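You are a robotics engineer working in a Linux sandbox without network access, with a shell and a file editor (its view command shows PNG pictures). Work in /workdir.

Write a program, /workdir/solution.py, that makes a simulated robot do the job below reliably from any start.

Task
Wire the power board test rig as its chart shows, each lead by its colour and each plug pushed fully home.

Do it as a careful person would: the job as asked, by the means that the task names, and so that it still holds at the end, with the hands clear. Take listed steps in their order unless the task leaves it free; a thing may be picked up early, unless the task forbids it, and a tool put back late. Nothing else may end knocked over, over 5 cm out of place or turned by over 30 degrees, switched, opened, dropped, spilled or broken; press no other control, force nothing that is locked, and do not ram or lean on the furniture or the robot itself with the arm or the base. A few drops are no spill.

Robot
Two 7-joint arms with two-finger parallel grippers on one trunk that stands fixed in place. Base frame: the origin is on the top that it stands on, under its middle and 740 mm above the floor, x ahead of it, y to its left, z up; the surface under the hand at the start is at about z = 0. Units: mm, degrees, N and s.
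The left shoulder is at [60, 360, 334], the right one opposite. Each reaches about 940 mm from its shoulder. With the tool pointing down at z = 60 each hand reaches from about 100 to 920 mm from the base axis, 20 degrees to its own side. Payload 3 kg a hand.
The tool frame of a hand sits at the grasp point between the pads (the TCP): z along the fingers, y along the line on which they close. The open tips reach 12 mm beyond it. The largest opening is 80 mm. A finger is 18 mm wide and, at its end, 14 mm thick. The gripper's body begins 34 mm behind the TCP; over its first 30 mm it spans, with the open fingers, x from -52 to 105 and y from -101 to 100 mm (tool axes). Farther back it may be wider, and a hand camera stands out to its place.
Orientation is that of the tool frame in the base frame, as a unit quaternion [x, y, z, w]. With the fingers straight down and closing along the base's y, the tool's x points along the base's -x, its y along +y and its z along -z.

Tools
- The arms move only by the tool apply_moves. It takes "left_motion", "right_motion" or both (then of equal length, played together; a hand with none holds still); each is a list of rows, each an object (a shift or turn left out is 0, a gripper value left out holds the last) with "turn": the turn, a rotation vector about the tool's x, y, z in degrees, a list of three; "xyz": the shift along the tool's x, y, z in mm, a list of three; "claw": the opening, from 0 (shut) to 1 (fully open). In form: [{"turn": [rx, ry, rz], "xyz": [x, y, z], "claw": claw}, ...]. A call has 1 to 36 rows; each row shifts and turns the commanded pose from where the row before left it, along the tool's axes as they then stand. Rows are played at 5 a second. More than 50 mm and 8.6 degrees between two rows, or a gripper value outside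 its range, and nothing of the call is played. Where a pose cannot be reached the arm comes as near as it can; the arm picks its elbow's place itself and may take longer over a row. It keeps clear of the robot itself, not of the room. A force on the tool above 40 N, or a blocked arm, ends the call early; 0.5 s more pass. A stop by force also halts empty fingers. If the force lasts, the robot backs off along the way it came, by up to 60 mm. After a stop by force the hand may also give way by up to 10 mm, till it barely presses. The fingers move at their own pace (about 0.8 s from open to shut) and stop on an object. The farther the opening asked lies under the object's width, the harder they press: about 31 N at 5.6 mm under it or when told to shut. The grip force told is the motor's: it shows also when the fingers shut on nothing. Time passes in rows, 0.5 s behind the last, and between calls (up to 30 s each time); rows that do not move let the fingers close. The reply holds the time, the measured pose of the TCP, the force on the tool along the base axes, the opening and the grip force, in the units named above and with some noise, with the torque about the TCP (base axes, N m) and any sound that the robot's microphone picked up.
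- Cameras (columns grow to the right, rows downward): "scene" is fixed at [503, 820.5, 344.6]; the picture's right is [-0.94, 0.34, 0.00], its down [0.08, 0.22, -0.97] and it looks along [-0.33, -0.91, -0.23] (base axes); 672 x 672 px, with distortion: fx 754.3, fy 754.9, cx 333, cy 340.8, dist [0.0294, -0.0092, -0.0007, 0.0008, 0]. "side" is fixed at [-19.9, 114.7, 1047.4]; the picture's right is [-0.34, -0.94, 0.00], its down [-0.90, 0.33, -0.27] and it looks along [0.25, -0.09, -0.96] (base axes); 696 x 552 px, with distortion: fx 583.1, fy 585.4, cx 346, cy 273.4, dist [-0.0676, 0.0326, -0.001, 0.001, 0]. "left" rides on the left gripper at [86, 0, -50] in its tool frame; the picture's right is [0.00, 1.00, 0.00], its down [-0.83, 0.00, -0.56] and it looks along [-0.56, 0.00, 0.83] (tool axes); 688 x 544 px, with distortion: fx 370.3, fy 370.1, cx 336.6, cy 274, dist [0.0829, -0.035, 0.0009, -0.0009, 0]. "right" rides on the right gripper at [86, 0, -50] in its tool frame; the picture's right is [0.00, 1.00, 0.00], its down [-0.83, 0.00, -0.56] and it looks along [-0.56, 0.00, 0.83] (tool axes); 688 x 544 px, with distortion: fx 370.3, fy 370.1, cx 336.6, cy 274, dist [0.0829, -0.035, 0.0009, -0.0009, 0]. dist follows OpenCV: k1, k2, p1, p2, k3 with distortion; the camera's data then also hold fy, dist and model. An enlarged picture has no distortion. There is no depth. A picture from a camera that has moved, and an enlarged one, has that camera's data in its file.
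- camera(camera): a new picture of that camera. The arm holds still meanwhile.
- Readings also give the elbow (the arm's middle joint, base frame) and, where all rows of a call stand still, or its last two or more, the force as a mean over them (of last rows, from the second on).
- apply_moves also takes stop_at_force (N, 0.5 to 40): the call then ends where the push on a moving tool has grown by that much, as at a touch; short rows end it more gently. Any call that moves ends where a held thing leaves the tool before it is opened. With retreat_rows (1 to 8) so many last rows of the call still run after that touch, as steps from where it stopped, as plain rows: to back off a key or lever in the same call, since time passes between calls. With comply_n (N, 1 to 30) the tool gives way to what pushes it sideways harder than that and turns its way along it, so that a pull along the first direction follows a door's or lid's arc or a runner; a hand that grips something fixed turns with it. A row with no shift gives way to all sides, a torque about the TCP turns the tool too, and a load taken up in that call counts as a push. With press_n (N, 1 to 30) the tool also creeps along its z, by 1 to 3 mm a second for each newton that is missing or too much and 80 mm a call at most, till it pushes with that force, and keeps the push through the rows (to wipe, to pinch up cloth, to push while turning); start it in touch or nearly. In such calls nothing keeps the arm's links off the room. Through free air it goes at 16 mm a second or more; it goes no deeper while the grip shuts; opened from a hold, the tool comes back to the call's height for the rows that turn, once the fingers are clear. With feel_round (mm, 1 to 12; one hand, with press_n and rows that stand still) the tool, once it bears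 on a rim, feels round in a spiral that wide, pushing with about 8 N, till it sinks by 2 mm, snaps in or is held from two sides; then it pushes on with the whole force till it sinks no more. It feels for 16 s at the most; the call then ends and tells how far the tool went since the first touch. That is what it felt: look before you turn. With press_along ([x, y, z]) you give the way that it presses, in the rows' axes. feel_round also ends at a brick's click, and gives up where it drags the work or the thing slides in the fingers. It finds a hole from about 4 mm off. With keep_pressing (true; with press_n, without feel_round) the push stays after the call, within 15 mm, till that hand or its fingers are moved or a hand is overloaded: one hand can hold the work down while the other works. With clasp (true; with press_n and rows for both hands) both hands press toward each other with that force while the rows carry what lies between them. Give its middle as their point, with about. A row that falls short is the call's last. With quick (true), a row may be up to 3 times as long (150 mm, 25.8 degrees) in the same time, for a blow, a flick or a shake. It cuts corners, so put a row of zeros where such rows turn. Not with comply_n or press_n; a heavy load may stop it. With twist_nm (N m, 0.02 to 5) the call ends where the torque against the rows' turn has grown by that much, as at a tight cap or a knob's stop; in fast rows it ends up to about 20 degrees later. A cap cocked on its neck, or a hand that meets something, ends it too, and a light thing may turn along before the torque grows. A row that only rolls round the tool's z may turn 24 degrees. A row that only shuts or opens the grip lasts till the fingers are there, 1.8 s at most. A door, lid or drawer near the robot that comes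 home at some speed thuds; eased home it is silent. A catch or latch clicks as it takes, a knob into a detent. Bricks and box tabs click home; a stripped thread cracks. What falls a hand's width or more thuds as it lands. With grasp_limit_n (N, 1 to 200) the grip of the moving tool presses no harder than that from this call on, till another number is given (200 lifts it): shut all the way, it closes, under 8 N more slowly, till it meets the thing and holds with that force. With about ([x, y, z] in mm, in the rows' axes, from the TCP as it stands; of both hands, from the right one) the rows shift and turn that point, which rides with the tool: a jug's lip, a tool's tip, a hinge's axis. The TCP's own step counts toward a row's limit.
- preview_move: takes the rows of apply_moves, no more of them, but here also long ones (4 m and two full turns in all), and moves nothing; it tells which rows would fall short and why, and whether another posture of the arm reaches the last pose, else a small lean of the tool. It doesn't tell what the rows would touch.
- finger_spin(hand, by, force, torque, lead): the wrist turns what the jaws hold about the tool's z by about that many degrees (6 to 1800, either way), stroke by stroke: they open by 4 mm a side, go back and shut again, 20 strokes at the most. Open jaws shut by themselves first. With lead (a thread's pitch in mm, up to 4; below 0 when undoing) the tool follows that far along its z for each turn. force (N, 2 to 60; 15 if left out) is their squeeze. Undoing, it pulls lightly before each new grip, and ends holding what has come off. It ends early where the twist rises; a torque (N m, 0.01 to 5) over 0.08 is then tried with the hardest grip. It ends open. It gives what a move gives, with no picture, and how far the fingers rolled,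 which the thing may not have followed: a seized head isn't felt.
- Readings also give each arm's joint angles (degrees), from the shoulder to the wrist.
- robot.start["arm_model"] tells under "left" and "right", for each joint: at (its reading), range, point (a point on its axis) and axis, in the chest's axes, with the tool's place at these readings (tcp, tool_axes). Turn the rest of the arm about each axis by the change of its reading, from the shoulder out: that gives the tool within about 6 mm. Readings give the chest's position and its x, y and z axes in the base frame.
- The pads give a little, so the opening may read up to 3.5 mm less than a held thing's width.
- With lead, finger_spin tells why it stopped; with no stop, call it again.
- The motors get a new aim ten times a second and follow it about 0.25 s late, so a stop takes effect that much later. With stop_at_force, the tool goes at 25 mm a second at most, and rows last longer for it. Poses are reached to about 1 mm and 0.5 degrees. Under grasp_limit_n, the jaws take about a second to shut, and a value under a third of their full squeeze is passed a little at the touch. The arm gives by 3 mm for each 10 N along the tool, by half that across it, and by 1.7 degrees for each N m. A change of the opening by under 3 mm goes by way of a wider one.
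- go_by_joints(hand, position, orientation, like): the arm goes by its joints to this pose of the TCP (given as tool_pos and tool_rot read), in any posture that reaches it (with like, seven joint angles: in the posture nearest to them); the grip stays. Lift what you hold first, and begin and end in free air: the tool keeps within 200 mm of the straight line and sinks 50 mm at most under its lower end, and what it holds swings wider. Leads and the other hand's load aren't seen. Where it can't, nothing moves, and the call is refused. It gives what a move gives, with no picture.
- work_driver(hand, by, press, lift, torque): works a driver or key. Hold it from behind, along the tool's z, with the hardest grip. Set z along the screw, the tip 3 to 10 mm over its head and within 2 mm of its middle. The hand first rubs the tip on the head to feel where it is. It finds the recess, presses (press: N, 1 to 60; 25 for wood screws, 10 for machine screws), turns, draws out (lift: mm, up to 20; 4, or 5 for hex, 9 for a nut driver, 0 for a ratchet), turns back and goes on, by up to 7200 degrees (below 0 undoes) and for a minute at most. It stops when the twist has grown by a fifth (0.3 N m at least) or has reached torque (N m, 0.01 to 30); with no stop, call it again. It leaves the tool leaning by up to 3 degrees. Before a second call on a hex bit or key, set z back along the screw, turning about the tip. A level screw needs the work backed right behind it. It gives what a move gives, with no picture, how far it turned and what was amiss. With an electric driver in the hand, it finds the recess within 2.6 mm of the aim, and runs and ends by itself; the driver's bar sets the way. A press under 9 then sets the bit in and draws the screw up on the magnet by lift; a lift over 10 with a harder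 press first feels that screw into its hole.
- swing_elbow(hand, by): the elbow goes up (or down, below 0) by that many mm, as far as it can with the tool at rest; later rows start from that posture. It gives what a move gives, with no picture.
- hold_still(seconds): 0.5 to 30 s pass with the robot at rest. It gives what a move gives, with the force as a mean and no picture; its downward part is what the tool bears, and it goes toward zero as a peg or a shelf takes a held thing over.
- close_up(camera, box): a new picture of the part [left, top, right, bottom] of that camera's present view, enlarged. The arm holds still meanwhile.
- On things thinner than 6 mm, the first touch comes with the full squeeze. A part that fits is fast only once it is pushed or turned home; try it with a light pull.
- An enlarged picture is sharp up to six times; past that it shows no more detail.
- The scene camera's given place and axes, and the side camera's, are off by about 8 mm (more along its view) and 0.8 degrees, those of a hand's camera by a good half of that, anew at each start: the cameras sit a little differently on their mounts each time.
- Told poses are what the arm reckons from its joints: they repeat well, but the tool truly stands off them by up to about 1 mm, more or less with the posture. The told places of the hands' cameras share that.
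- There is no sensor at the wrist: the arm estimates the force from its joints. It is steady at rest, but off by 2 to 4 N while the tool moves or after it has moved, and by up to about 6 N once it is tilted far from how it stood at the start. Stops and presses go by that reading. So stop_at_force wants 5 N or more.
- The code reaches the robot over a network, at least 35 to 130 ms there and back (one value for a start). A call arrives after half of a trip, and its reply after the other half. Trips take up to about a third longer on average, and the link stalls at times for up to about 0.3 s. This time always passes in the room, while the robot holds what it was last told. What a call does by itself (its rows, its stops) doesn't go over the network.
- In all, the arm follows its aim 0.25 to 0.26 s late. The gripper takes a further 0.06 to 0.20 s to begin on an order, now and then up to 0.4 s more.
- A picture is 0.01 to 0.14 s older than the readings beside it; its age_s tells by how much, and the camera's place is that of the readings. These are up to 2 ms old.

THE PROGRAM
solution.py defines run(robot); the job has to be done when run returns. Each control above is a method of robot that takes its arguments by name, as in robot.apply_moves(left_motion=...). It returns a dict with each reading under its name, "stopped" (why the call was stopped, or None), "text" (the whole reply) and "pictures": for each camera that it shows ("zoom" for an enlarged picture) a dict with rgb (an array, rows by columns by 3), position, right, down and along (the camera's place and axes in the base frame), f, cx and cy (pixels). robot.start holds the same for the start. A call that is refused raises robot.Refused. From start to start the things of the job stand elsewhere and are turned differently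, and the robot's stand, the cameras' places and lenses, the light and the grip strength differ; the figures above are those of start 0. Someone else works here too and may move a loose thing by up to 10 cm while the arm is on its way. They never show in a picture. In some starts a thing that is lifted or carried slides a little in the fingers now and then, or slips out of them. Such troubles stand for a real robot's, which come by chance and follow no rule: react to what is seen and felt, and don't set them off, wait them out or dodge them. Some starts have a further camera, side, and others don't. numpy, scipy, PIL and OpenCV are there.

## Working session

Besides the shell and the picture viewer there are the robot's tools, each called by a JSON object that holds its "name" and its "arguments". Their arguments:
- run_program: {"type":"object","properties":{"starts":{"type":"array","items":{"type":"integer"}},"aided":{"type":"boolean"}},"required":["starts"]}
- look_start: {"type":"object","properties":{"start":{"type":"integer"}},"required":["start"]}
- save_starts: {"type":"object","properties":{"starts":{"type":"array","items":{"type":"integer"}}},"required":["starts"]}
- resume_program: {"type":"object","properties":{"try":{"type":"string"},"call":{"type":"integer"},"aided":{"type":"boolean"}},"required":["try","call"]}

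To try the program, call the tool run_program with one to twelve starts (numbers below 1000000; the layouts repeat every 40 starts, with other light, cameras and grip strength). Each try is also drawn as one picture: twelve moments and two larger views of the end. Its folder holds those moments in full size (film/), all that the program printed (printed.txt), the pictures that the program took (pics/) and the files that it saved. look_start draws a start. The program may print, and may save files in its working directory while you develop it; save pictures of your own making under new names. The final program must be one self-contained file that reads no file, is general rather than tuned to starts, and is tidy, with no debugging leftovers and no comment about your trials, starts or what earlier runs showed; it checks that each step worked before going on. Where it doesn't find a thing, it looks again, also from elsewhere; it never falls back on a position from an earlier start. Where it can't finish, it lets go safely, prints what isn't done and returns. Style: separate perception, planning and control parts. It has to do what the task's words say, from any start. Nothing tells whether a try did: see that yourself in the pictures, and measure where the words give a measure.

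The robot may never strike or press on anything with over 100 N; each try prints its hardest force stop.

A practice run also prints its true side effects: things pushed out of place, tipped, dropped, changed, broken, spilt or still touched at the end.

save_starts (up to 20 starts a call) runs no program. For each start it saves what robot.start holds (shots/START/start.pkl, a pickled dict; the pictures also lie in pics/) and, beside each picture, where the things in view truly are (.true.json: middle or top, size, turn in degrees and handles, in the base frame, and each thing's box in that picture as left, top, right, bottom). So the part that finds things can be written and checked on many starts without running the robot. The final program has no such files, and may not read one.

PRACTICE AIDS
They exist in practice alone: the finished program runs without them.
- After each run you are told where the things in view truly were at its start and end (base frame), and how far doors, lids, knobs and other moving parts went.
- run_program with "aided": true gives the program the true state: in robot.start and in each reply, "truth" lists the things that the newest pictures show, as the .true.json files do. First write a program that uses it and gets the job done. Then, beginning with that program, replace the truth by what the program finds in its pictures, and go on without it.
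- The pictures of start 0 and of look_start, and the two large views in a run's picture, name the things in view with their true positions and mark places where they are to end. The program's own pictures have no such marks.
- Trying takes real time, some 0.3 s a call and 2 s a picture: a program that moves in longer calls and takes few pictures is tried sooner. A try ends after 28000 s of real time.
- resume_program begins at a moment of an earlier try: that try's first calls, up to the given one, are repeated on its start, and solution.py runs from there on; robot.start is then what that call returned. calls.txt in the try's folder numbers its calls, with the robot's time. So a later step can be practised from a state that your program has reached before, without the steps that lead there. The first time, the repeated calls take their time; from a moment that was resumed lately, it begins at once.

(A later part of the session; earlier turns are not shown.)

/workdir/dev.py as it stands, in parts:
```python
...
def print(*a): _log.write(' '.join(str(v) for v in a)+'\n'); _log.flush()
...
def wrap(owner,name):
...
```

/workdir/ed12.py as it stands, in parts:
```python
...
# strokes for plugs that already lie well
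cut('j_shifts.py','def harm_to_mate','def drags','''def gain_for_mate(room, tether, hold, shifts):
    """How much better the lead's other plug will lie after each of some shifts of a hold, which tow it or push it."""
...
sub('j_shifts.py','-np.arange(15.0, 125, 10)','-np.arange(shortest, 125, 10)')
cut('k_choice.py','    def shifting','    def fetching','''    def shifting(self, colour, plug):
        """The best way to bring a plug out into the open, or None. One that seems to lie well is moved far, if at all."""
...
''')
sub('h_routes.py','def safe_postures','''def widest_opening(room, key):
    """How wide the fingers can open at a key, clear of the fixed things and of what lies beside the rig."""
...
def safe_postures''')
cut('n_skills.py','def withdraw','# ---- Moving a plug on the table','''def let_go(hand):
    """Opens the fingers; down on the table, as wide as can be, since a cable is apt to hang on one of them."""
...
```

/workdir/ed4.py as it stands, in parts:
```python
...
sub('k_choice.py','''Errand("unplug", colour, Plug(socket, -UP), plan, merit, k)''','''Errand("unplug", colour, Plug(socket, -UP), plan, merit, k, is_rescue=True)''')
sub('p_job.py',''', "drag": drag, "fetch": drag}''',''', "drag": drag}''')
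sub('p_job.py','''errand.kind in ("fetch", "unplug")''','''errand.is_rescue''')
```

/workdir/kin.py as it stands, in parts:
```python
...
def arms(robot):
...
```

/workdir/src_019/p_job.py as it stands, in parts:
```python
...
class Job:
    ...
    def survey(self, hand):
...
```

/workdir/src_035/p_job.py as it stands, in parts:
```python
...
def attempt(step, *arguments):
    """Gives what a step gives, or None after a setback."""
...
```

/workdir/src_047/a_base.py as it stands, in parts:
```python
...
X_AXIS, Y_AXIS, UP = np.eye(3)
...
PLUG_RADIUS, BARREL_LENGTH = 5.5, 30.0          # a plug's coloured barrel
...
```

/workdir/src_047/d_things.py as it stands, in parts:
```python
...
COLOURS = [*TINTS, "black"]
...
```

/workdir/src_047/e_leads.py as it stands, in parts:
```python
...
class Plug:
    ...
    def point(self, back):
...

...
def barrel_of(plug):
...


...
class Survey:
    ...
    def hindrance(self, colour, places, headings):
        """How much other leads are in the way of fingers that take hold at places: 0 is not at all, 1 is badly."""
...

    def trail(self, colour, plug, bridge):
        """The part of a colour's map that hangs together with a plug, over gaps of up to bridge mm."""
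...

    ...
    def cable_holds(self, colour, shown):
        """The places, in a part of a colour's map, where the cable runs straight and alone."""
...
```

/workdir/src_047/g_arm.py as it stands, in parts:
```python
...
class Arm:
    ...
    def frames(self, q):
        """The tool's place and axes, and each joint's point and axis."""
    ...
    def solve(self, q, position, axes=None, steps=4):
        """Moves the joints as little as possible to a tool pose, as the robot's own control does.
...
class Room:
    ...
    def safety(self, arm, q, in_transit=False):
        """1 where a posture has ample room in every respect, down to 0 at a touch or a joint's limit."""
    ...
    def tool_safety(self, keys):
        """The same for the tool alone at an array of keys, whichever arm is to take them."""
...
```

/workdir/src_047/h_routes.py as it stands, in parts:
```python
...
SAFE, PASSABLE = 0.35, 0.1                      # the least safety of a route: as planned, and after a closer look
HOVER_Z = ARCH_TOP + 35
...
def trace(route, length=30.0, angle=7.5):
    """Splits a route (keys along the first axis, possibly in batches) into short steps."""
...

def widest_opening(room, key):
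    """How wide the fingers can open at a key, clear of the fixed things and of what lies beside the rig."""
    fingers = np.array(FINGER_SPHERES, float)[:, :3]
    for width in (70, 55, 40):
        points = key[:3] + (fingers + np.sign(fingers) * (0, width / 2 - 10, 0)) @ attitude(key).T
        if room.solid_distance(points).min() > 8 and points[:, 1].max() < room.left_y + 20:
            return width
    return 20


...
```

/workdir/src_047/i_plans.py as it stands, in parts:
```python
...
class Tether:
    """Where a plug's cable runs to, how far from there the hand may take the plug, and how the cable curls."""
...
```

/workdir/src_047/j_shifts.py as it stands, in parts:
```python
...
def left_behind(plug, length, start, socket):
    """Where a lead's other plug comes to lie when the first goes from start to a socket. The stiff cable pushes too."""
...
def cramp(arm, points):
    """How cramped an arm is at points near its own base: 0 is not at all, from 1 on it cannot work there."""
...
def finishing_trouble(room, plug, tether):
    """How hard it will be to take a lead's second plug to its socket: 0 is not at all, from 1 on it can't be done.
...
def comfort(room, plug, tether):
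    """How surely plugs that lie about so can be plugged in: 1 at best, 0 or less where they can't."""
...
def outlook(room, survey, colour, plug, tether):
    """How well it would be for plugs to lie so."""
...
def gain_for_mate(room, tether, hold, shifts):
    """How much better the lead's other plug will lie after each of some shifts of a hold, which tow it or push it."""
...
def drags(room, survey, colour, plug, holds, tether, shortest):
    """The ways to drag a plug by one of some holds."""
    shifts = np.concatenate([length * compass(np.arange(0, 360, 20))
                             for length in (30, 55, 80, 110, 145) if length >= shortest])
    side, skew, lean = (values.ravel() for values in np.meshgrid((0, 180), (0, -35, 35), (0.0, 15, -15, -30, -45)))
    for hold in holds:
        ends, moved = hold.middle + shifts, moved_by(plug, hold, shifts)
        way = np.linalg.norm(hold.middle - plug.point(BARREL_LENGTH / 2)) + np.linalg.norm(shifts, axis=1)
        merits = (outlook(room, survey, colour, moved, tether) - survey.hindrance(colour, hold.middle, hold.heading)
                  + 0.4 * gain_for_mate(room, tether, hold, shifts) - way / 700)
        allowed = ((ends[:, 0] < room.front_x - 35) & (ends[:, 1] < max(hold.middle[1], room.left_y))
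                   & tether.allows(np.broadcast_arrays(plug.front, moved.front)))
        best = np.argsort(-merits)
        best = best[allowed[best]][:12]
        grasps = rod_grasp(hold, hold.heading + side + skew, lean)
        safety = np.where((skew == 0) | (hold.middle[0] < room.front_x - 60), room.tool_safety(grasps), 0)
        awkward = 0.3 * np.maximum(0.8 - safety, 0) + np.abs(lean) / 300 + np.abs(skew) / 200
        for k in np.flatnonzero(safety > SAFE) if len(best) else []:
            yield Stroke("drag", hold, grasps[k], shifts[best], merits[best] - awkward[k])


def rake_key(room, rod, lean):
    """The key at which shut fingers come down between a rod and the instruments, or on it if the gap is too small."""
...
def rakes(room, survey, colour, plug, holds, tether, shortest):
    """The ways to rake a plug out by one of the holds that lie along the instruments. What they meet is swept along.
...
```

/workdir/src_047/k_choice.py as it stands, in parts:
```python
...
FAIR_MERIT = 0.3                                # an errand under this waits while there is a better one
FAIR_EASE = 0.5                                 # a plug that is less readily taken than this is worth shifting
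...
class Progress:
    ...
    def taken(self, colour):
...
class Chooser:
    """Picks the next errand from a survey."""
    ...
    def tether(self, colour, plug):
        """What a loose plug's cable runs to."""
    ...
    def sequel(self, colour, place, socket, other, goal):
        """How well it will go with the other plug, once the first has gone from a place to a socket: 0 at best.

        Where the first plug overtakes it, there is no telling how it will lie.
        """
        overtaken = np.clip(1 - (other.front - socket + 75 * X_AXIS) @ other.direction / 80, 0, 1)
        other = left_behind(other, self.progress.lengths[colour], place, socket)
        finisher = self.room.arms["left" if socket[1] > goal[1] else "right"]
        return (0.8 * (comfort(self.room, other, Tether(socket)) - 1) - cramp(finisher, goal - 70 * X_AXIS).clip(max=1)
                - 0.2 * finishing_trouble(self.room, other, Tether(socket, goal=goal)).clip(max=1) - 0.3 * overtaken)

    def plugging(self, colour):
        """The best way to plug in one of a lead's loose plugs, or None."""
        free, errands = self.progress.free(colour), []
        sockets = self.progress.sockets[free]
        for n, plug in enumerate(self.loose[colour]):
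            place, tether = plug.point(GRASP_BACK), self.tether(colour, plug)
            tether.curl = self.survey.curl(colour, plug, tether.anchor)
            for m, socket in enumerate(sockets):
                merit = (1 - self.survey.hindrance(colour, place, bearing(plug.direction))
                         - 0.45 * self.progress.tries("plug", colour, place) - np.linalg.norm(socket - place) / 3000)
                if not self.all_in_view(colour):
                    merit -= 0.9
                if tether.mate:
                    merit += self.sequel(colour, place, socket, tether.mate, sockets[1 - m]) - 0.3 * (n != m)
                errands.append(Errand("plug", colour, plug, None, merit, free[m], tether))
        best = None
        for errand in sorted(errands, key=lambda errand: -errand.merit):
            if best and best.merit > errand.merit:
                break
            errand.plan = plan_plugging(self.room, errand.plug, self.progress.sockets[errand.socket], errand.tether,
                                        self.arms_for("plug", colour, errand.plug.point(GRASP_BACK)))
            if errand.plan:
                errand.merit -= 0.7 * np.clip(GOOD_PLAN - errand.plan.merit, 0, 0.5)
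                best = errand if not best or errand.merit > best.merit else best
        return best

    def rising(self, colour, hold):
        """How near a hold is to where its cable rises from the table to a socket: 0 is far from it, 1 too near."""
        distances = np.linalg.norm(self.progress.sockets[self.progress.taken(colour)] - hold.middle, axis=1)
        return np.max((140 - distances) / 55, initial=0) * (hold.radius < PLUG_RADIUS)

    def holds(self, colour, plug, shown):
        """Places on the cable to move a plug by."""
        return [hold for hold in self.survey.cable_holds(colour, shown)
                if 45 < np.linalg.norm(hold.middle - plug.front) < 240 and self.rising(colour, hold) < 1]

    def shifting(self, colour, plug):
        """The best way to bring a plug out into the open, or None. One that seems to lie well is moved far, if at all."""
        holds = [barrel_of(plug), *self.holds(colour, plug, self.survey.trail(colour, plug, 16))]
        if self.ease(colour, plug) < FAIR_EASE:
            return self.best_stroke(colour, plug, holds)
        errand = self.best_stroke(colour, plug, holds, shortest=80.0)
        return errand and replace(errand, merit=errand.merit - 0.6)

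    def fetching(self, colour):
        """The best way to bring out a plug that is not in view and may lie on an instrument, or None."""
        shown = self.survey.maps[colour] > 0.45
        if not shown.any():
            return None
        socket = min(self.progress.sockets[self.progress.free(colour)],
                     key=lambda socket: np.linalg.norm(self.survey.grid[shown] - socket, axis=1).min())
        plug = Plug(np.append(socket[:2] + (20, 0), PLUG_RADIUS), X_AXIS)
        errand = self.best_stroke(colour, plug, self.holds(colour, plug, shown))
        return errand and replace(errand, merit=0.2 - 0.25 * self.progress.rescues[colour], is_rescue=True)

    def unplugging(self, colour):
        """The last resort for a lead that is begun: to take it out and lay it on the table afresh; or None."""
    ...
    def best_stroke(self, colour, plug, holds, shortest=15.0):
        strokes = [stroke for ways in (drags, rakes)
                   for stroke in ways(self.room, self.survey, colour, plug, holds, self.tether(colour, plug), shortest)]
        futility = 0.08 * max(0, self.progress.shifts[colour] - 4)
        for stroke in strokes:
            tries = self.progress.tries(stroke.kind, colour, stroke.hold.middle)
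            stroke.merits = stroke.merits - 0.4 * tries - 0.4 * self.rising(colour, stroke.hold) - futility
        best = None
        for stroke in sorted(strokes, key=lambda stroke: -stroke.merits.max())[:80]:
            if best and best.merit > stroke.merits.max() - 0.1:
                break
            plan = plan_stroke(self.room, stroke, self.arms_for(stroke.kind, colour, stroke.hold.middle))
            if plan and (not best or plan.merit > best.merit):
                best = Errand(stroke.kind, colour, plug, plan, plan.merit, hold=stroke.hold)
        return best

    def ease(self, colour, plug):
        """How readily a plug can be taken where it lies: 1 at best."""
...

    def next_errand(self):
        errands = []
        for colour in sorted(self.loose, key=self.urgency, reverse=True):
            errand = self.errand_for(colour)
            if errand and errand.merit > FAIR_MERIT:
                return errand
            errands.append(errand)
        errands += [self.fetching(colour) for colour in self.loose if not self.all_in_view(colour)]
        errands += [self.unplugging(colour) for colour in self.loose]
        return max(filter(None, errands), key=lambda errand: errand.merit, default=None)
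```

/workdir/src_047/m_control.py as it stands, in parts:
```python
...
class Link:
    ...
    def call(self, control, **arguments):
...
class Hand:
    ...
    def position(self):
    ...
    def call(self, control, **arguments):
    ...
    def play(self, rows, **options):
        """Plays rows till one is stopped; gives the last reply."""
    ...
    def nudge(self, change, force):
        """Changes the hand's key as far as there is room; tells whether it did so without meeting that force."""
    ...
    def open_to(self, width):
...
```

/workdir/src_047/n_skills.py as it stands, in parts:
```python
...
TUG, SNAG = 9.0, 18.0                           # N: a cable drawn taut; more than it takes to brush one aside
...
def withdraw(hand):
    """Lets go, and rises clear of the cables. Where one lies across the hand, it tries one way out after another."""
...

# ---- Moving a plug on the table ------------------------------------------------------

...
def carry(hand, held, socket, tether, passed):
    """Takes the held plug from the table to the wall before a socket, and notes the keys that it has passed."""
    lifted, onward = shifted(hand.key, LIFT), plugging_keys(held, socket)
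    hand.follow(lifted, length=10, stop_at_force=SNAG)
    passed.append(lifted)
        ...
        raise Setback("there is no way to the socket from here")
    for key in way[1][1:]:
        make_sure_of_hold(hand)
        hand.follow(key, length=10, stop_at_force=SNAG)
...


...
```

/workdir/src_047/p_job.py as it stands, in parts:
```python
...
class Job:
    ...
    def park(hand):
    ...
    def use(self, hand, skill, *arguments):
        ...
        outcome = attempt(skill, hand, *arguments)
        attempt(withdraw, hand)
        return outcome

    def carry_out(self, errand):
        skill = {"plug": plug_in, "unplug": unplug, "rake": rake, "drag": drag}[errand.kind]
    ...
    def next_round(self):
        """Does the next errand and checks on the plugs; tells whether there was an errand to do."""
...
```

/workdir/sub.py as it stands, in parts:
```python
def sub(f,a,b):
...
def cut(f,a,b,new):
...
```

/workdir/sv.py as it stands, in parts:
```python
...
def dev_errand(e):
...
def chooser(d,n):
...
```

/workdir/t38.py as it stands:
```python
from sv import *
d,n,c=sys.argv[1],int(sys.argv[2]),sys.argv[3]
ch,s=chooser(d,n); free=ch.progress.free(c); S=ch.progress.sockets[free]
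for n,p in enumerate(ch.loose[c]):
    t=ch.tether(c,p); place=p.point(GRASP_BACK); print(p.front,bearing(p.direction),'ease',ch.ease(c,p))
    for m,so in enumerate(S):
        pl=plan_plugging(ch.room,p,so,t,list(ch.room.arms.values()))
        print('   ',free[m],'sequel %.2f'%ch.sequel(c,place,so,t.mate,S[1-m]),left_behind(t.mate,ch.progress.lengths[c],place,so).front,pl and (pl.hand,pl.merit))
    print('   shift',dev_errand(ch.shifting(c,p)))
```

```bash
cd /workdir && cat > ed13.py <<'EOF'
from sub import *
sub('n_skills.py','    for key in way[1][1:]:\n','    for key in trace(way[1], np.inf, 120):     # in legs short enough to leave no doubt which way they turn\n')
cut('k_choice.py','    def shifting','    def fetching','''    def shifting(self, colour, plug):
        """The best way to bring a plug out into the open, or None.

        One that seems to lie well, and that shifts have not helped so far, is moved far if at all.
        """
        holds = [barrel_of(plug), *self.holds(colour, plug, self.survey.trail(colour, plug, 16))]
        if self.ease(colour, plug) < FAIR_EASE or self.progress.shifts[colour] < 3:
            return self.best_stroke(colour, plug, holds)
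        errand = self.best_stroke(colour, plug, holds, shortest=80.0)
        return errand and replace(errand, merit=errand.merit - 0.6)

''')
cut('k_choice.py','    def rising','    def holds','''    def rising(self, colour, plug, hold):
        """How near a hold is to where its cable rises from the table to a socket: 0 is far from it, 1 too near."""
        if np.linalg.norm(hold.middle - plug.point(45)) < 40:
            return 0.0
        distances = np.linalg.norm(self.progress.sockets[self.progress.taken(colour)] - hold.middle, axis=1)
        return np.max((140 - distances) / 55, initial=0)

''')
sub('k_choice.py','self.rising(colour, hold) < 1','self.rising(colour, plug, hold) < 1')
sub('k_choice.py','self.rising(colour, stroke.hold)','self.rising(colour, plug, stroke.hold)')
cut('k_choice.py','        Where the first plug overtakes it','    def plugging','''        Where the first plug overtakes it, or the cable buckles near the instruments, there is no telling how it will lie.
        """
        length = self.progress.lengths[colour]
        overtaken = np.clip(1 - (other.front - socket + 75 * X_AXIS) @ other.direction / 80, 0, 1)
        buckled = (np.clip((length - 150 - np.linalg.norm(other.front - socket)) / 60, 0, 1)
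                   * np.clip((other.front[0] - self.room.front_x + 110) / 50, 0, 1))
        other = left_behind(other, length, place, socket)
        finisher = self.room.arms["left" if socket[1] > goal[1] else "right"]
        return (0.8 * (comfort(self.room, other, Tether(socket)) - 1) - cramp(finisher, goal - 70 * X_AXIS).clip(max=1)
                - 0.2 * finishing_trouble(self.room, other, Tether(socket, goal=goal)).clip(max=1)
                - 0.3 * max(overtaken, buckled))

''')
sub('j_shifts.py','''    """The ways to drag a plug by one of some holds."""''','''    """The ways to drag a plug by one of some holds. A cable that is pushed far backward arches up over the hand."""''')
sub('j_shifts.py','''        merits = (outlook(room, survey, colour, moved, tether) - survey.hindrance(colour, hold.middle, hold.heading)
                  + 0.4 * gain_for_mate(room, tether, hold, shifts) - way / 700)''','''        arching = np.maximum(-shifts @ plug.direction - 40, 0) * (hold.radius == PLUG_RADIUS)
        merits = (outlook(room, survey, colour, moved, tether) - survey.hindrance(colour, hold.middle, hold.heading)
                  + 0.4 * gain_for_mate(room, tether, hold, shifts) - way / 700 - arching / 300)''')
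sub('h_routes.py','def widest_opening','''def room_to_tip(room, arm, turn, most):
    """How many times an arm has room to turn its tool so (a rotation vector in the tool's axes) where it is."""
    q = room.resting[arm.name]
    at, axes = arm.frames(q)[:2]
    for count in range(most):
        axes = axes @ Rotation.from_rotvec(turn, degrees=True).as_matrix()
        q, error = arm.solve(q, at, axes)
        if error[0] > 1 or room.safety(arm, q)[0] < SAFE:
            return count
    return most


def widest_opening''')
sub('n_skills.py','# ---- Moving a plug on the table','''def shed(hand):
    """Tips the open hand each way over the table, so that a lead that hangs on it slides off where it can be found."""
    hand.nudge((min(0.0, hand.room.front_x - 100 - hand.position[0]), 0, 0, 0, 0), TUG)
    hand.nudge((0, 0, HOVER_Z + 15 - hand.position[2], 0, 0), TUG)
    hand.open_to(70)
    for turn in 8 * np.array([X_AXIS, -X_AXIS, Y_AXIS, -Y_AXIS]):
        count = room_to_tip(hand.room, hand.arm, turn, 7)
        hand.play([{"turn": turn.tolist()}] * count + [{}] * 4 + [{"turn": (-turn).tolist()}] * count)
    withdraw(hand)


# ---- Moving a plug on the table''')
sub('p_job.py','''        attempt(withdraw, hand)
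''','''        attempt(withdraw, hand)
        if self.link.heard_pop:
            attempt(shed, hand)
''')
EOF
python3 ed13.py; cat > e7.py <<'EOF'
@wrap(Job,'work')
def _(old,job):
    for _ in range(3):
        job.next_round()
        if job.progress.seated: break
    k=min(job.progress.seated); colour=next(c for c in COLOURS if k in job.progress.wiring[c])
    ch=Chooser.__new__(Chooser); ch.room,ch.progress=job.room,job.progress
    for h in job.hands.values(): job.park(h)
    e=ch.unplugging(colour); job.carry_out(e)
    h=job.hands[e.plan.hand]; job.link.call('camera',camera='scene'); job.park(h); job.link.call('camera',camera='scene')
@wrap(None,'shed')
def _(old,hand):
    print('SHED',hand.link.n); hand.link.call('camera',camera='scene'); old(hand)
EOF
./mk.sh e7.py; python3 t38.py 047_start95 176 green | grep -v shift; python3 sv.py 047_start95 240 268 | cut -c1-150; python3 sv.py 047_start66 572 | cut -c1-150
```

```text
[257.37  27.85   5.5 ] 110.0 ease 0.8417039740118668
    7 sequel -0.49 [ 295.05 -327.54    5.5 ] ('left', np.float64(0.5166880801712963))
    9 sequel -1.43 [ 294.18 -314.7     5.5 ] ('left', np.float64(0.5805078300980762))
[ 292.5 -290.     5.5] -90.00000000000001 ease 0.9441485910676419
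    7 sequel -0.16 [263.05  -3.43   5.5 ] ('left', np.float64(0.7489321796467536))
    9 sequel -1.74 [ 273.79 -112.52    5.5 ] ('left', np.float64(0.7499746563447636))
240 green (330,-289,-69 comfort -0.05 hind 0.18) tether 228
    P None
    N rake left m 0.52/0.52 plug [ 330. -289.] s None at [ 322. -276.   16.  180.   20.] to [ 295. -276.   16.  180.   20.]
268 green (331,-289,-69 comfort -0.05 hind 0.27) tether 228
    P None
    N drag right m 0.41/0.41 plug [ 176. -108.] s None at [191.  88.  12.  90.   0.] to [233.  52.  18.  90.   0.]
572 yellow (253,198,100 comfort 0.60 hind 0.00) tether 230
    P None
    N rake right m 0.95/0.95 plug [254. 199.] s None at [276. 185.  13. 180.   0.] to [256. 185.  13. 180.   0.]
```

```bash
cd /workdir && cat > t40.py <<'EOF'
from sv import *
d,n,c=sys.argv[1],int(sys.argv[2]),sys.argv[3]
ch,s=chooser(d,n); p=ch.loose[c][0]
print(dev_errand(ch.shifting(c,p)))
for h in ch.survey.cable_holds(c,ch.survey.trail(c,p,16)):
    R=list(rakes(ch.room,ch.survey,c,p,[h],ch.tether(c,p),15.0)); D=list(drags(ch.room,ch.survey,c,p,[h],ch.tether(c,p),15.0))
    print(h.middle[:2],h.heading,'d %.0f'%np.linalg.norm(h.middle-p.front),'ris %.2f'%ch.rising(c,p,h),'rakes',[(round(r.merits.max(),2),r.shifts[r.merits.argmax()][0].round()) for r in R],'drags',len(D),D and round(max(r.merits.max() for r in D),2),[round(float(ch.room.tool_safety(rake_key(ch.room,h,l))),2) for l in (0.,10.,20.)])
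EOF
python3 t40.py 047_start95 268 green
```

```text
rake left m 0.09/0.09 plug [ 331. -289.] s None at [ 313. -182.   13.  180.    0.] to [ 197. -182.   13.  180.    0.]
[ 291.25 -182.5 ] 120 d 114 ris 0.99 rakes [(np.float64(0.48), np.float64(-116.0)), (np.float64(0.45), np.float64(-113.0)), (np.float64(0.42), np.float64(-110.0))] drags 0 [] [1.1, 1.43, 1.44]
[ 327.5 -172.5] 140 d 117 ris 1.31 rakes [(np.float64(-0.03), np.float64(-102.0)), (np.float64(-0.04), np.float64(-99.0))] drags 0 [] [-0.12, 0.77, 1.23]
[ 301.25 -198.75] 120 d 95 ris 1.23 rakes [(np.float64(0.49), np.float64(-116.0)), (np.float64(0.42), np.float64(-110.0))] drags 0 [] [0.48, -0.53, 0.74]
[ 310.   -158.75] 150 d 132 ris 0.98 rakes [] drags 4 0.49 [0.32, -0.67, -0.14]
[ 317.5 -245. ] 100 d 46 ris 0.00 rakes [(np.float64(0.02), np.float64(-62.0)), (np.float64(-0.01), np.float64(-59.0))] drags 0 [] [0.04, 0.77, 1.14]
[ 312.5  -223.75] 110 d 68 ris 0.00 rakes [] drags 0 [] [-0.17, -0.74, -0.17]
[ 287.5  -163.75] 70 d 133 ris 0.77 rakes [(np.float64(0.33), np.float64(-121.0)), (np.float64(0.3), np.float64(-118.0))] drags 0 [] [0.02, 1.32, 1.44]
[ 321.25 -263.75] 100 d 27 ris 0.00 rakes [(np.float64(-0.09), np.float64(-58.0)), (np.float64(-0.06), np.float64(-55.0))] drags 0 [] [-0.11, 0.77, 1.23]
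```

```bash
cd /workdir && cat > ed14.py <<'EOF'
from sub import *
sub('k_choice.py','''    def next_errand(self):
        errands = []
''','''    def next_errand(self):
        """The first errand that is fair enough. A begun lead is shifted early, before the others hem it in."""
        errands = []
''')
sub('k_choice.py','if errand and errand.merit > FAIR_MERIT:','if errand and errand.merit > (0 if errand.hold and self.progress.taken(colour) else FAIR_MERIT):')
EOF
python3 ed14.py; ./mk.sh e7.py
```

```text
(no output)
```

{"name": "run_program", "arguments": {"starts": [120,121,122,123,125,126,127,128,135,139,146,148]}}

```text
start 120: the program ran to its end; ended at 291 s after 140 calls; force stops 1, the hardest at 40 N; side effects: none; picture: runs/048_start120/film.png
truly, at the start (base frame, mm): red test lead middle [198.0, 75.0, 4.0]; red banana plug middle [209.0, 224.0, 6.0], turned 2.0 degrees; red banana plug middle [173.0, -74.0, 6.0], turned -10.0 degrees; yellow test lead middle [198.0, 51.0, 2.0]; yellow banana plug middle [152.0, 195.0, 6.0], turned 13.0 degrees; yellow banana plug middle [232.0, -97.0, 6.0], turned 2.0 degrees; black test lead middle [277.0, 34.0, 3.0]; black banana plug middle [304.0, 239.0, 6.0], turned -11.0 degrees; black banana plug middle [243.0, -169.0, 9.0], turned 170.0 degrees; blue test lead middle [222.0, -181.0, 2.0]; blue banana plug middle [213.0, -29.0, 6.0], turned 1.0 degrees; blue banana plug middle [226.0, -333.0, 6.0], turned -4.0 degrees; green test lead middle [254.0, -99.0, 2.0]; green banana plug middle [269.0, 52.0, 6.0], turned -13.0 degrees; green banana plug middle [240.0, -250.0, 6.0], turned -13.0 degrees; wiring chart middle [596.0, 58.0, 133.0], turned -90.0 degrees
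truly, at the end (base frame, mm): red test lead middle [198.0, 75.0, 3.0]; red banana plug middle [209.0, 224.0, 6.0], turned 0.0 degrees; red banana plug middle [173.0, -75.0, 6.0], turned -12.0 degrees; yellow test lead middle [197.0, 50.0, 2.0]; yellow banana plug middle [152.0, 196.0, 6.0], turned 12.0 degrees; yellow banana plug middle [237.0, -96.0, 6.0], turned 8.0 degrees; black test lead middle [277.0, 34.0, 3.0]; black banana plug middle [304.0, 239.0, 6.0], turned -11.0 degrees; black banana plug middle [243.0, -170.0, 9.0], turned 170.0 degrees; blue test lead middle [223.0, 67.0, 8.0]; blue banana plug middle [238.0, 1.0, 6.0], turned 154.0 degrees; blue banana plug middle [219.0, 68.0, 6.0], turned 180.0 degrees; green test lead middle [255.0, -99.0, 2.0]; green banana plug middle [269.0, 52.0, 6.0], turned -11.0 degrees; green banana plug middle [243.0, -250.0, 6.0], turned -9.0 degrees

start 121: the program ran to its end; ended at 294 s after 139 calls; force stops 0; side effects: none; picture: runs/048_start121/film.png
truly, at the start (base frame, mm): red test lead middle [83.0, -42.0, 2.0]; red banana plug middle [118.0, 106.0, 6.0], turned -19.0 degrees; red banana plug middle [48.0, -190.0, 6.0], turned -19.0 degrees; yellow test lead middle [256.0, 57.0, 3.0]; yellow banana plug middle [262.0, 209.0, 6.0], turned -8.0 degrees; yellow banana plug middle [247.0, -94.0, 10.0], turned 26.0 degrees; black test lead middle [263.0, -118.0, 2.0]; black banana plug middle [212.0, 83.0, 6.0], turned 11.0 degrees; black banana plug middle [313.0, -318.0, 6.0], turned 11.0 degrees; blue test lead middle [188.0, -197.0, 2.0]; blue banana plug middle [212.0, -47.0, 6.0], turned -14.0 degrees; blue banana plug middle [164.0, -347.0, 6.0], turned -14.0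 degrees; green test lead middle [273.0, -83.0, 7.0]; green banana plug middle [270.0, 69.0, 6.0], turned -176.0 degrees; green banana plug middle [270.0, -235.0, 6.0], turned -7.0 degrees; wiring chart middle [595.0, -28.0, 133.0], turned -88.0 degrees
truly, at the end (base frame, mm): red test lead middle [82.0, -42.0, 2.0]; red banana plug middle [116.0, 106.0, 6.0], turned 31.0 degrees; red banana plug middle [48.0, -190.0, 6.0], turned -18.0 degrees; yellow test lead middle [255.0, 57.0, 3.0]; yellow banana plug middle [262.0, 209.0, 6.0], turned -8.0 degrees; yellow banana plug middle [247.0, -94.0, 10.0], turned 31.0 degrees; black test lead middle [260.0, -117.0, 2.0]; black banana plug middle [204.0, 82.0, 6.0], turned 9.0 degrees; black banana plug middle [313.0, -317.0, 6.0], turned 12.0 degrees; blue test lead middle [188.0, -197.0, 2.0]; blue banana plug middle [212.0, -47.0, 6.0], turned -14.0 degrees; blue banana plug middle [164.0, -347.0, 6.0], turned -14.0 degrees; green test lead middle [146.0, 60.0, 9.0]; green banana plug middle [244.0, 85.0, 6.0], turned -27.0 degrees; green banana plug middle [145.0, 122.0, 6.0], turned -94.0 degrees

start 122: the program ran to its end; ended at 259 s after 118 calls; force stops 0; side effects: none; picture: runs/048_start122/film.png
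truly, at the start (base frame, mm): red test lead middle [46.0, 53.0, 2.0]; red banana plug middle [-6.0, 195.0, 6.0], turned 17.0 degrees; red banana plug middle [93.0, -91.0, 9.0], turned 159.0 degrees; yellow test lead middle [120.0, -13.0, 2.0]; yellow banana plug middle [150.0, 136.0, 6.0], turned -12.0 degrees; yellow banana plug middle [85.0, -160.0, 6.0], turned -15.0 degrees; black test lead middle [245.0, 15.0, 2.0]; black banana plug middle [233.0, 222.0, 6.0], turned 1.0 degrees; black banana plug middle [257.0, -192.0, 6.0], turned 1.0 degrees; blue test lead middle [128.0, -76.0, 3.0]; blue banana plug middle [89.0, 71.0, 6.0], turned 5.0 degrees; blue banana plug middle [165.0, -223.0, 6.0], turned 11.0 degrees; green test lead middle [207.0, -158.0, 2.0]; green banana plug middle [214.0, -7.0, 6.0], turned -8.0 degrees; green banana plug middle [200.0, -310.0, 6.0], turned -8.0 degrees; wiring chart middle [545.0, 37.0, 133.0], turned -91.0 degrees
truly, at the end (base frame, mm): red test lead middle [46.0, 53.0, 2.0]; red banana plug middle [-6.0, 195.0, 6.0], turned 17.0 degrees; red banana plug middle [93.0, -91.0, 9.0], turned 159.0 degrees; yellow test lead middle [121.0, -13.0, 2.0]; yellow banana plug middle [146.0, 136.0, 6.0], turned -2.0 degrees; yellow banana plug middle [85.0, -160.0, 6.0], turned -15.0 degrees; black test lead middle [131.0, 164.0, 4.0]; black banana plug middle [151.0, 81.0, 10.0], turned -85.0 degrees; black banana plug middle [210.0, 104.0, 6.0], turned -176.0 degrees; blue test lead middle [128.0, -76.0, 3.0]; blue banana plug middle [89.0, 71.0, 6.0], turned 6.0 degrees; blue banana plug middle [165.0, -223.0, 6.0], turned 11.0 degrees; green test lead middle [207.0, -158.0, 2.0]; green banana plug middle [214.0, -7.0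, 6.0], turned -7.0 degrees; green banana plug middle [200.0, -310.0, 6.0], turned -8.0 degrees

start 123: the program ran to its end; ended at 298 s after 137 calls; force stops 0; side effects: none; picture: runs/048_start123/film.png
truly, at the start (base frame, mm): red test lead middle [158.0, 55.0, 4.0]; red banana plug middle [118.0, 189.0, 6.0], turned -171.0 degrees; red banana plug middle [269.0, 28.0, 16.0], turned 125.0 degrees; yellow test lead middle [221.0, 95.0, 2.0]; yellow banana plug middle [224.0, 247.0, 6.0], turned -6.0 degrees; yellow banana plug middle [218.0, -57.0, 6.0], turned -6.0 degrees; black test lead middle [256.0, -8.0, 2.0]; black banana plug middle [273.0, 198.0, 6.0], turned -7.0 degrees; black banana plug middle [239.0, -214.0, 6.0], turned -7.0 degrees; blue test lead middle [172.0, -79.0, 7.0]; blue banana plug middle [155.0, 71.0, 6.0], turned -165.0 degrees; blue banana plug middle [200.0, -228.0, 6.0], turned 14.0 degrees; green test lead middle [260.0, -126.0, 2.0]; green banana plug middle [277.0, 25.0, 6.0], turned -54.0 degrees; green banana plug middle [243.0, -277.0, 6.0], turned -11.0 degrees; wiring chart middle [598.0, -9.0, 133.0], turned -89.0 degrees
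truly, at the end (base frame, mm): red test lead middle [159.0, 54.0, 3.0]; red banana plug middle [112.0, 189.0, 6.0], turned 0.0 degrees; red banana plug middle [277.0, -9.0, 8.0], turned -1.0 degrees; yellow test lead middle [219.0, 81.0, 2.0]; yellow banana plug middle [223.0, 233.0, 6.0], turned -6.0 degrees; yellow banana plug middle [219.0, -71.0, 6.0], turned 19.0 degrees; black test lead middle [255.0, -8.0, 2.0]; black banana plug middle [273.0, 199.0, 6.0], turned -9.0 degrees; black banana plug middle [239.0, -214.0, 6.0], turned -7.0 degrees; blue test lead middle [214.0, -19.0, 5.0]; blue banana plug middle [243.0, 130.0, 6.0], turned -19.0 degrees; blue banana plug middle [184.0, -168.0, 6.0], turned -11.0 degrees; green test lead middle [153.0, 12.0, 6.0]; green banana plug middle [235.0, -22.0, 11.0], turned 127.0 degrees; green banana plug middle [181.0, 21.0, 6.0], turned -177.0 degrees

start 125: the program ran to its end; ended at 248 s after 118 calls; force stops 0; side effects: none; picture: runs/048_start125/film.png
truly, at the start (base frame, mm): red test lead middle [140.0, 48.0, 2.0]; red banana plug middle [147.0, 200.0, 6.0], turned -8.0 degrees; red banana plug middle [133.0, -103.0, 6.0], turned -8.0 degrees; yellow test lead middle [190.0, 186.0, 2.0]; yellow banana plug middle [192.0, 338.0, 6.0], turned -6.0 degrees; yellow banana plug middle [189.0, 34.0, 6.0], turned -6.0 degrees; black test lead middle [246.0, 33.0, 2.0]; black banana plug middle [229.0, 239.0, 6.0], turned 2.0 degrees; black banana plug middle [264.0, -174.0, 6.0], turned 2.0 degrees; blue test lead middle [175.0, -123.0, 2.0]; blue banana plug middle [160.0, 28.0, 6.0], turned 1.0 degrees; blue banana plug middle [191.0, -275.0, 6.0], turned 1.0 degrees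; green test lead middle [207.0, 11.0, 2.0]; green banana plug middle [224.0, 162.0, 6.0], turned -11.0 degrees; green banana plug middle [191.0, -140.0, 6.0], turned -11.0 degrees; wiring chart middle [548.0, 83.0, 133.0], turned -91.0 degrees
truly, at the end (base frame, mm): red test lead middle [140.0, 48.0, 2.0]; red banana plug middle [147.0, 200.0, 6.0], turned -8.0 degrees; red banana plug middle [133.0, -103.0, 6.0], turned -8.0 degrees; yellow test lead middle [186.0, 166.0, 2.0]; yellow banana plug middle [192.0, 318.0, 6.0], turned -6.0 degrees; yellow banana plug middle [189.0, 14.0, 6.0], turned 0.0 degrees; black test lead middle [246.0, 33.0, 2.0]; black banana plug middle [229.0, 240.0, 6.0], turned 3.0 degrees; black banana plug middle [264.0, -173.0, 6.0], turned 4.0 degrees; blue test lead middle [174.0, -124.0, 2.0]; blue banana plug middle [160.0, 28.0, 6.0], turned 1.0 degrees; blue banana plug middle [191.0, -275.0, 6.0], turned 1.0 degrees; green test lead middle [118.0, 58.0, 8.0]; green banana plug middle [188.0, 106.0, 9.0], turned -133.0 degrees; green banana plug middle [174.0, -61.0, 9.0], turned -142.0 degrees

start 126: the program ran to its end; ended at 235 s after 112 calls; force stops 0; side effects: none; picture: runs/048_start126/film.png
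truly, at the start (base frame, mm): red test lead middle [177.0, -2.0, 2.0]; red banana plug middle [189.0, 149.0, 6.0], turned -3.0 degrees; red banana plug middle [160.0, -151.0, 6.0], turned -5.0 degrees; yellow test lead middle [244.0, 90.0, 2.0]; yellow banana plug middle [262.0, 241.0, 6.0], turned -12.0 degrees; yellow banana plug middle [227.0, -61.0, 6.0], turned -12.0 degrees; black test lead middle [266.0, -17.0, 3.0]; black banana plug middle [300.0, 186.0, 6.0], turned -11.0 degrees; black banana plug middle [241.0, -219.0, 6.0], turned 0.0 degrees; blue test lead middle [187.0, -48.0, 3.0]; blue banana plug middle [156.0, 101.0, 6.0], turned 2.0 degrees; blue banana plug middle [204.0, -197.0, 6.0], turned -6.0 degrees; green test lead middle [276.0, -58.0, 3.0]; green banana plug middle [271.0, 93.0, 6.0], turned -85.0 degrees; green banana plug middle [277.0, -210.0, 6.0], turned -9.0 degrees; wiring chart middle [594.0, -19.0, 133.0], turned -91.0 degrees
truly, at the end (base frame, mm): red test lead middle [177.0, -2.0, 2.0]; red banana plug middle [189.0, 149.0, 6.0], turned -3.0 degrees; red banana plug middle [160.0, -151.0, 6.0], turned -5.0 degrees; yellow test lead middle [259.0, -115.0, 8.0]; yellow banana plug middle [289.0, 29.0, 6.0], turned -38.0 degrees; yellow banana plug middle [254.0, -219.0, 7.0], turned 51.0 degrees; black test lead middle [262.0, -11.0, 3.0]; black banana plug middle [301.0, 189.0, 6.0], turned -10.0 degrees; black banana plug middle [226.0, -204.0, 6.0], turned 3.0 degrees; blue test lead middle [187.0, -48.0, 3.0]; blue banana plug middle [156.0, 101.0, 6.0], turned 2.0 degrees; blue banana plug middle [204.0, -197.0, 6.0], turned -6.0 degrees; green test lead middle [276.0, -57.0, 3.0]; green banana plug middle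 [270.0, 95.0, 6.0], turned -83.0 degrees; green banana plug middle [279.0, -209.0, 6.0], turned -7.0 degrees

start 127: the program ran to its end; ended at 236 s after 114 calls; force stops 0; side effects: none; picture: runs/048_start127/film.png
truly, at the start (base frame, mm): red test lead middle [145.0, 6.0, 2.0]; red banana plug middle [162.0, 157.0, 6.0], turned -11.0 degrees; red banana plug middle [129.0, -145.0, 6.0], turned -12.0 degrees; yellow test lead middle [219.0, 135.0, 2.0]; yellow banana plug middle [199.0, 285.0, 6.0], turned 3.0 degrees; yellow banana plug middle [241.0, -16.0, 6.0], turned 3.0 degrees; black test lead middle [302.0, 18.0, 2.0]; black banana plug middle [301.0, 225.0, 6.0], turned -2.0 degrees; black banana plug middle [303.0, -189.0, 6.0], turned -2.0 degrees; blue test lead middle [169.0, -64.0, 2.0]; blue banana plug middle [200.0, 85.0, 6.0], turned -16.0 degrees; blue banana plug middle [139.0, -213.0, 6.0], turned -17.0 degrees; green test lead middle [254.0, -35.0, 2.0]; green banana plug middle [274.0, 116.0, 6.0], turned -12.0 degrees; green banana plug middle [234.0, -185.0, 6.0], turned -13.0 degrees; wiring chart middle [593.0, 11.0, 133.0], turned -91.0 degrees
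truly, at the end (base frame, mm): red test lead middle [145.0, 6.0, 2.0]; red banana plug middle [162.0, 157.0, 6.0], turned -11.0 degrees; red banana plug middle [129.0, -145.0, 6.0], turned -12.0 degrees; yellow test lead middle [219.0, 135.0, 2.0]; yellow banana plug middle [199.0, 285.0, 6.0], turned 2.0 degrees; yellow banana plug middle [241.0, -16.0, 6.0], turned 3.0 degrees; black test lead middle [286.0, 77.0, 7.0]; black banana plug middle [249.0, 207.0, 6.0], turned 98.0 degrees; black banana plug middle [302.0, -107.0, 6.0], turned -22.0 degrees; blue test lead middle [169.0, -64.0, 2.0]; blue banana plug middle [200.0, 85.0, 6.0], turned -16.0 degrees; blue banana plug middle [139.0, -213.0, 6.0], turned -17.0 degrees; green test lead middle [254.0, -35.0, 2.0]; green banana plug middle [274.0, 116.0, 6.0], turned -12.0 degrees; green banana plug middle [234.0, -185.0, 6.0], turned -13.0 degrees

start 128: the program ran to its end; ended at 292 s after 145 calls; force stops 0; side effects: none; picture: runs/048_start128/film.png
truly, at the start (base frame, mm): red test lead middle [159.0, 30.0, 2.0]; red banana plug middle [166.0, 181.0, 6.0], turned -8.0 degrees; red banana plug middle [153.0, -122.0, 6.0], turned -8.0 degrees; yellow test lead middle [218.0, 94.0, 2.0]; yellow banana plug middle [212.0, 245.0, 6.0], turned -3.0 degrees; yellow banana plug middle [225.0, -58.0, 6.0], turned -3.0 degrees; black test lead middle [307.0, 13.0, 2.0]; black banana plug middle [298.0, 220.0, 6.0], turned 0.0 degrees; black banana plug middle [315.0, -193.0, 6.0], turned 0.0 degrees; blue test lead middle [191.0, -88.0, 2.0]; blue banana plug middle [191.0, 64.0, 6.0], turned -5.0 degrees; blue banana plug middle [192.0, -240.0, 6.0], turned -5.0 degrees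; green test lead middle [271.0, -115.0, 2.0]; green banana plug middle [280.0, 37.0, 6.0], turned -8.0 degrees; green banana plug middle [262.0, -267.0, 6.0], turned -8.0 degrees; wiring chart middle [589.0, -6.0, 133.0], turned -93.0 degrees
truly, at the end (base frame, mm): red test lead middle [159.0, 30.0, 2.0]; red banana plug middle [166.0, 181.0, 6.0], turned -8.0 degrees; red banana plug middle [153.0, -122.0, 6.0], turned -8.0 degrees; yellow test lead middle [218.0, 94.0, 2.0]; yellow banana plug middle [212.0, 245.0, 6.0], turned -2.0 degrees; yellow banana plug middle [225.0, -58.0, 6.0], turned -3.0 degrees; black test lead middle [258.0, -110.0, 12.0]; black banana plug middle [283.0, 90.0, 6.0], turned -17.0 degrees; black banana plug middle [250.0, -220.0, 6.0], turned -55.0 degrees; blue test lead middle [190.0, -88.0, 2.0]; blue banana plug middle [191.0, 64.0, 6.0], turned -5.0 degrees; blue banana plug middle [192.0, -240.0, 6.0], turned -5.0 degrees; green test lead middle [270.0, -115.0, 2.0]; green banana plug middle [280.0, 37.0, 6.0], turned -13.0 degrees; green banana plug middle [260.0, -267.0, 6.0], turned -7.0 degrees

start 135: the program ran to its end; ended at 236 s after 111 calls; force stops 0; side effects: none; picture: runs/048_start135/film.png
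truly, at the start (base frame, mm): red test lead middle [189.0, 54.0, 3.0]; red banana plug middle [208.0, 205.0, 6.0], turned -12.0 degrees; red banana plug middle [177.0, -97.0, 6.0], turned -87.0 degrees; yellow test lead middle [165.0, -102.0, 2.0]; yellow banana plug middle [213.0, 42.0, 6.0], turned -24.0 degrees; yellow banana plug middle [120.0, -247.0, 6.0], turned -19.0 degrees; black test lead middle [291.0, -46.0, 2.0]; black banana plug middle [273.0, 160.0, 6.0], turned 2.0 degrees; black banana plug middle [309.0, -252.0, 6.0], turned 3.0 degrees; blue test lead middle [180.0, -232.0, 3.0]; blue banana plug middle [116.0, -94.0, 6.0], turned -59.0 degrees; blue banana plug middle [234.0, -374.0, 6.0], turned 13.0 degrees; green test lead middle [287.0, -182.0, 2.0]; green banana plug middle [268.0, -32.0, 6.0], turned 2.0 degrees; green banana plug middle [305.0, -333.0, 6.0], turned 2.0 degrees; wiring chart middle [596.0, -160.0, 133.0], turned -91.0 degrees
truly, at the end (base frame, mm): red test lead middle [175.0, 37.0, 2.0]; red banana plug middle [207.0, 185.0, 6.0], turned -17.0 degrees; red banana plug middle [175.0, -111.0, 6.0], turned -73.0 degrees; yellow test lead middle [165.0, -102.0, 2.0]; yellow banana plug middle [213.0, 42.0, 6.0], turned -23.0 degrees; yellow banana plug middle [120.0, -247.0, 6.0], turned -19.0 degrees; black test lead middle [277.0, 77.0, 6.0]; black banana plug middle [245.0, 206.0, 6.0], turned 92.0 degrees; black banana plug middle [302.0, -108.0, 6.0], turned -17.0 degrees; blue test lead middle [180.0, -232.0, 3.0]; blue banana plug middle [116.0, -94.0, 6.0], turned -59.0 degrees; blue banana plug middle [234.0, -374.0, 6.0], turned 13.0 degrees; green test lead middle [286.0, -182.0, 2.0]; green banana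 plug middle [268.0, -32.0, 6.0], turned 2.0 degrees; green banana plug middle [305.0, -333.0, 6.0], turned 2.0 degrees

start 139: the program ran to its end; ended at 284 s after 139 calls; force stops 1, the hardest at 40 N; side effects: none; picture: runs/048_start139/film.png
truly, at the start (base frame, mm): red test lead middle [73.0, -4.0, 2.0]; red banana plug middle [88.0, 147.0, 6.0], turned -11.0 degrees; red banana plug middle [59.0, -156.0, 6.0], turned -11.0 degrees; yellow test lead middle [206.0, 67.0, 2.0]; yellow banana plug middle [218.0, 219.0, 6.0], turned -9.0 degrees; yellow banana plug middle [195.0, -84.0, 6.0], turned -9.0 degrees; black test lead middle [255.0, -10.0, 2.0]; black banana plug middle [256.0, 197.0, 6.0], turned -3.0 degrees; black banana plug middle [253.0, -217.0, 6.0], turned -3.0 degrees; blue test lead middle [169.0, -179.0, 2.0]; blue banana plug middle [140.0, -29.0, 6.0], turned 6.0 degrees; blue banana plug middle [199.0, -328.0, 6.0], turned 6.0 degrees; green test lead middle [177.0, -25.0, 2.0]; green banana plug middle [170.0, 127.0, 6.0], turned -2.0 degrees; green banana plug middle [185.0, -177.0, 6.0], turned -2.0 degrees; wiring chart middle [541.0, 0.0, 133.0], turned -90.0 degrees
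truly, at the end (base frame, mm): red test lead middle [73.0, -4.0, 2.0]; red banana plug middle [88.0, 147.0, 6.0], turned -11.0 degrees; red banana plug middle [59.0, -156.0, 6.0], turned -11.0 degrees; yellow test lead middle [206.0, 67.0, 2.0]; yellow banana plug middle [218.0, 219.0, 6.0], turned -7.0 degrees; yellow banana plug middle [195.0, -84.0, 6.0], turned -9.0 degrees; black test lead middle [156.0, 0.0, 5.0]; black banana plug middle [231.0, 185.0, 6.0], turned -20.0 degrees; black banana plug middle [199.0, -127.0, 7.0], turned -62.0 degrees; blue test lead middle [169.0, -179.0, 2.0]; blue banana plug middle [140.0, -29.0, 6.0], turned 7.0 degrees; blue banana plug middle [199.0, -328.0, 6.0], turned 6.0 degrees; green test lead middle [178.0, -27.0, 2.0]; green banana plug middle [170.0, 125.0, 6.0], turned -1.0 degrees; green banana plug middle [185.0, -179.0, 6.0], turned 14.0 degrees

start 146: the program ran to its end; ended at 239 s after 113 calls; force stops 0; side effects: none; picture: runs/048_start146/film.png
truly, at the start (base frame, mm): red test lead middle [133.0, 57.0, 2.0]; red banana plug middle [124.0, 209.0, 6.0], turned -2.0 degrees; red banana plug middle [143.0, -94.0, 6.0], turned -2.0 degrees; yellow test lead middle [211.0, 21.0, 2.0]; yellow banana plug middle [235.0, 171.0, 6.0], turned -14.0 degrees; yellow banana plug middle [188.0, -129.0, 6.0], turned -14.0 degrees; black test lead middle [293.0, 54.0, 2.0]; black banana plug middle [289.0, 261.0, 6.0], turned -1.0 degrees; black banana plug middle [297.0, -153.0, 6.0], turned -1.0 degrees; blue test lead middle [169.0, -60.0, 2.0]; blue banana plug middle [152.0, 91.0, 6.0], turned 2.0 degrees; blue banana plug middle [187.0, -211.0, 6.0], turned 2.0 degrees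; green test lead middle [245.0, -147.0, 2.0]; green banana plug middle [277.0, 2.0, 6.0], turned -17.0 degrees; green banana plug middle [213.0, -296.0, 6.0], turned -17.0 degrees; wiring chart middle [586.0, -14.0, 133.0], turned -92.0 degrees
truly, at the end (base frame, mm): red test lead middle [133.0, 57.0, 2.0]; red banana plug middle [124.0, 209.0, 6.0], turned -2.0 degrees; red banana plug middle [143.0, -94.0, 6.0], turned -2.0 degrees; yellow test lead middle [211.0, 21.0, 2.0]; yellow banana plug middle [235.0, 171.0, 6.0], turned -14.0 degrees; yellow banana plug middle [188.0, -129.0, 6.0], turned -14.0 degrees; black test lead middle [258.0, -104.0, 9.0]; black banana plug middle [276.0, 98.0, 6.0], turned -14.0 degrees; black banana plug middle [249.0, -207.0, 6.0], turned -32.0 degrees; blue test lead middle [169.0, -60.0, 2.0]; blue banana plug middle [152.0, 91.0, 6.0], turned 2.0 degrees; blue banana plug middle [187.0, -211.0, 6.0], turned 2.0 degrees; green test lead middle [241.0, -173.0, 2.0]; green banana plug middle [272.0, -24.0, 6.0], turned -16.0 degrees; green banana plug middle [215.0, -323.0, 6.0], turned -17.0 degrees

start 148: the program ran to its end; ended at 283 s after 138 calls; force stops 0; side effects: none; picture: runs/048_start148/film.png
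truly, at the start (base frame, mm): red test lead middle [77.0, 29.0, 2.0]; red banana plug middle [47.0, 178.0, 6.0], turned 6.0 degrees; red banana plug middle [107.0, -120.0, 6.0], turned 6.0 degrees; yellow test lead middle [181.0, 112.0, 2.0]; yellow banana plug middle [189.0, 264.0, 6.0], turned -8.0 degrees; yellow banana plug middle [173.0, -39.0, 6.0], turned -8.0 degrees; black test lead middle [213.0, 21.0, 2.0]; black banana plug middle [231.0, 227.0, 6.0], turned -8.0 degrees; black banana plug middle [194.0, -185.0, 6.0], turned -8.0 degrees; blue test lead middle [163.0, -102.0, 2.0]; blue banana plug middle [162.0, 50.0, 6.0], turned -4.0 degrees; blue banana plug middle [165.0, -254.0, 6.0], turned -4.0 degrees; green test lead middle [242.0, -65.0, 2.0]; green banana plug middle [227.0, 87.0, 6.0], turned 1.0 degrees; green banana plug middle [256.0, -216.0, 6.0], turned 0.0 degrees; wiring chart middle [539.0, 6.0, 133.0], turned -87.0 degrees
truly, at the end (base frame, mm): red test lead middle [77.0, 29.0, 2.0]; red banana plug middle [47.0, 178.0, 6.0], turned 6.0 degrees; red banana plug middle [107.0, -120.0, 6.0], turned 6.0 degrees; yellow test lead middle [182.0, 134.0, 2.0]; yellow banana plug middle [191.0, 285.0, 6.0], turned -9.0 degrees; yellow banana plug middle [173.0, -18.0, 6.0], turned -5.0 degrees; black test lead middle [212.0, 21.0, 2.0]; black banana plug middle [231.0, 227.0, 6.0], turned -7.0 degrees; black banana plug middle [194.0, -185.0, 6.0], turned -5.0 degrees; blue test lead middle [160.0, -102.0, 2.0]; blue banana plug middle [162.0, 50.0, 6.0], turned -3.0 degrees; blue banana plug middle [165.0, -254.0, 6.0], turned -2.0 degrees; green test lead middle [217.0, -139.0, 8.0]; green banana plug middle [256.0, -30.0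, 6.0], turned -166.0 degrees; green banana plug middle [180.0, -113.0, 6.0], turned -49.0 degrees
```

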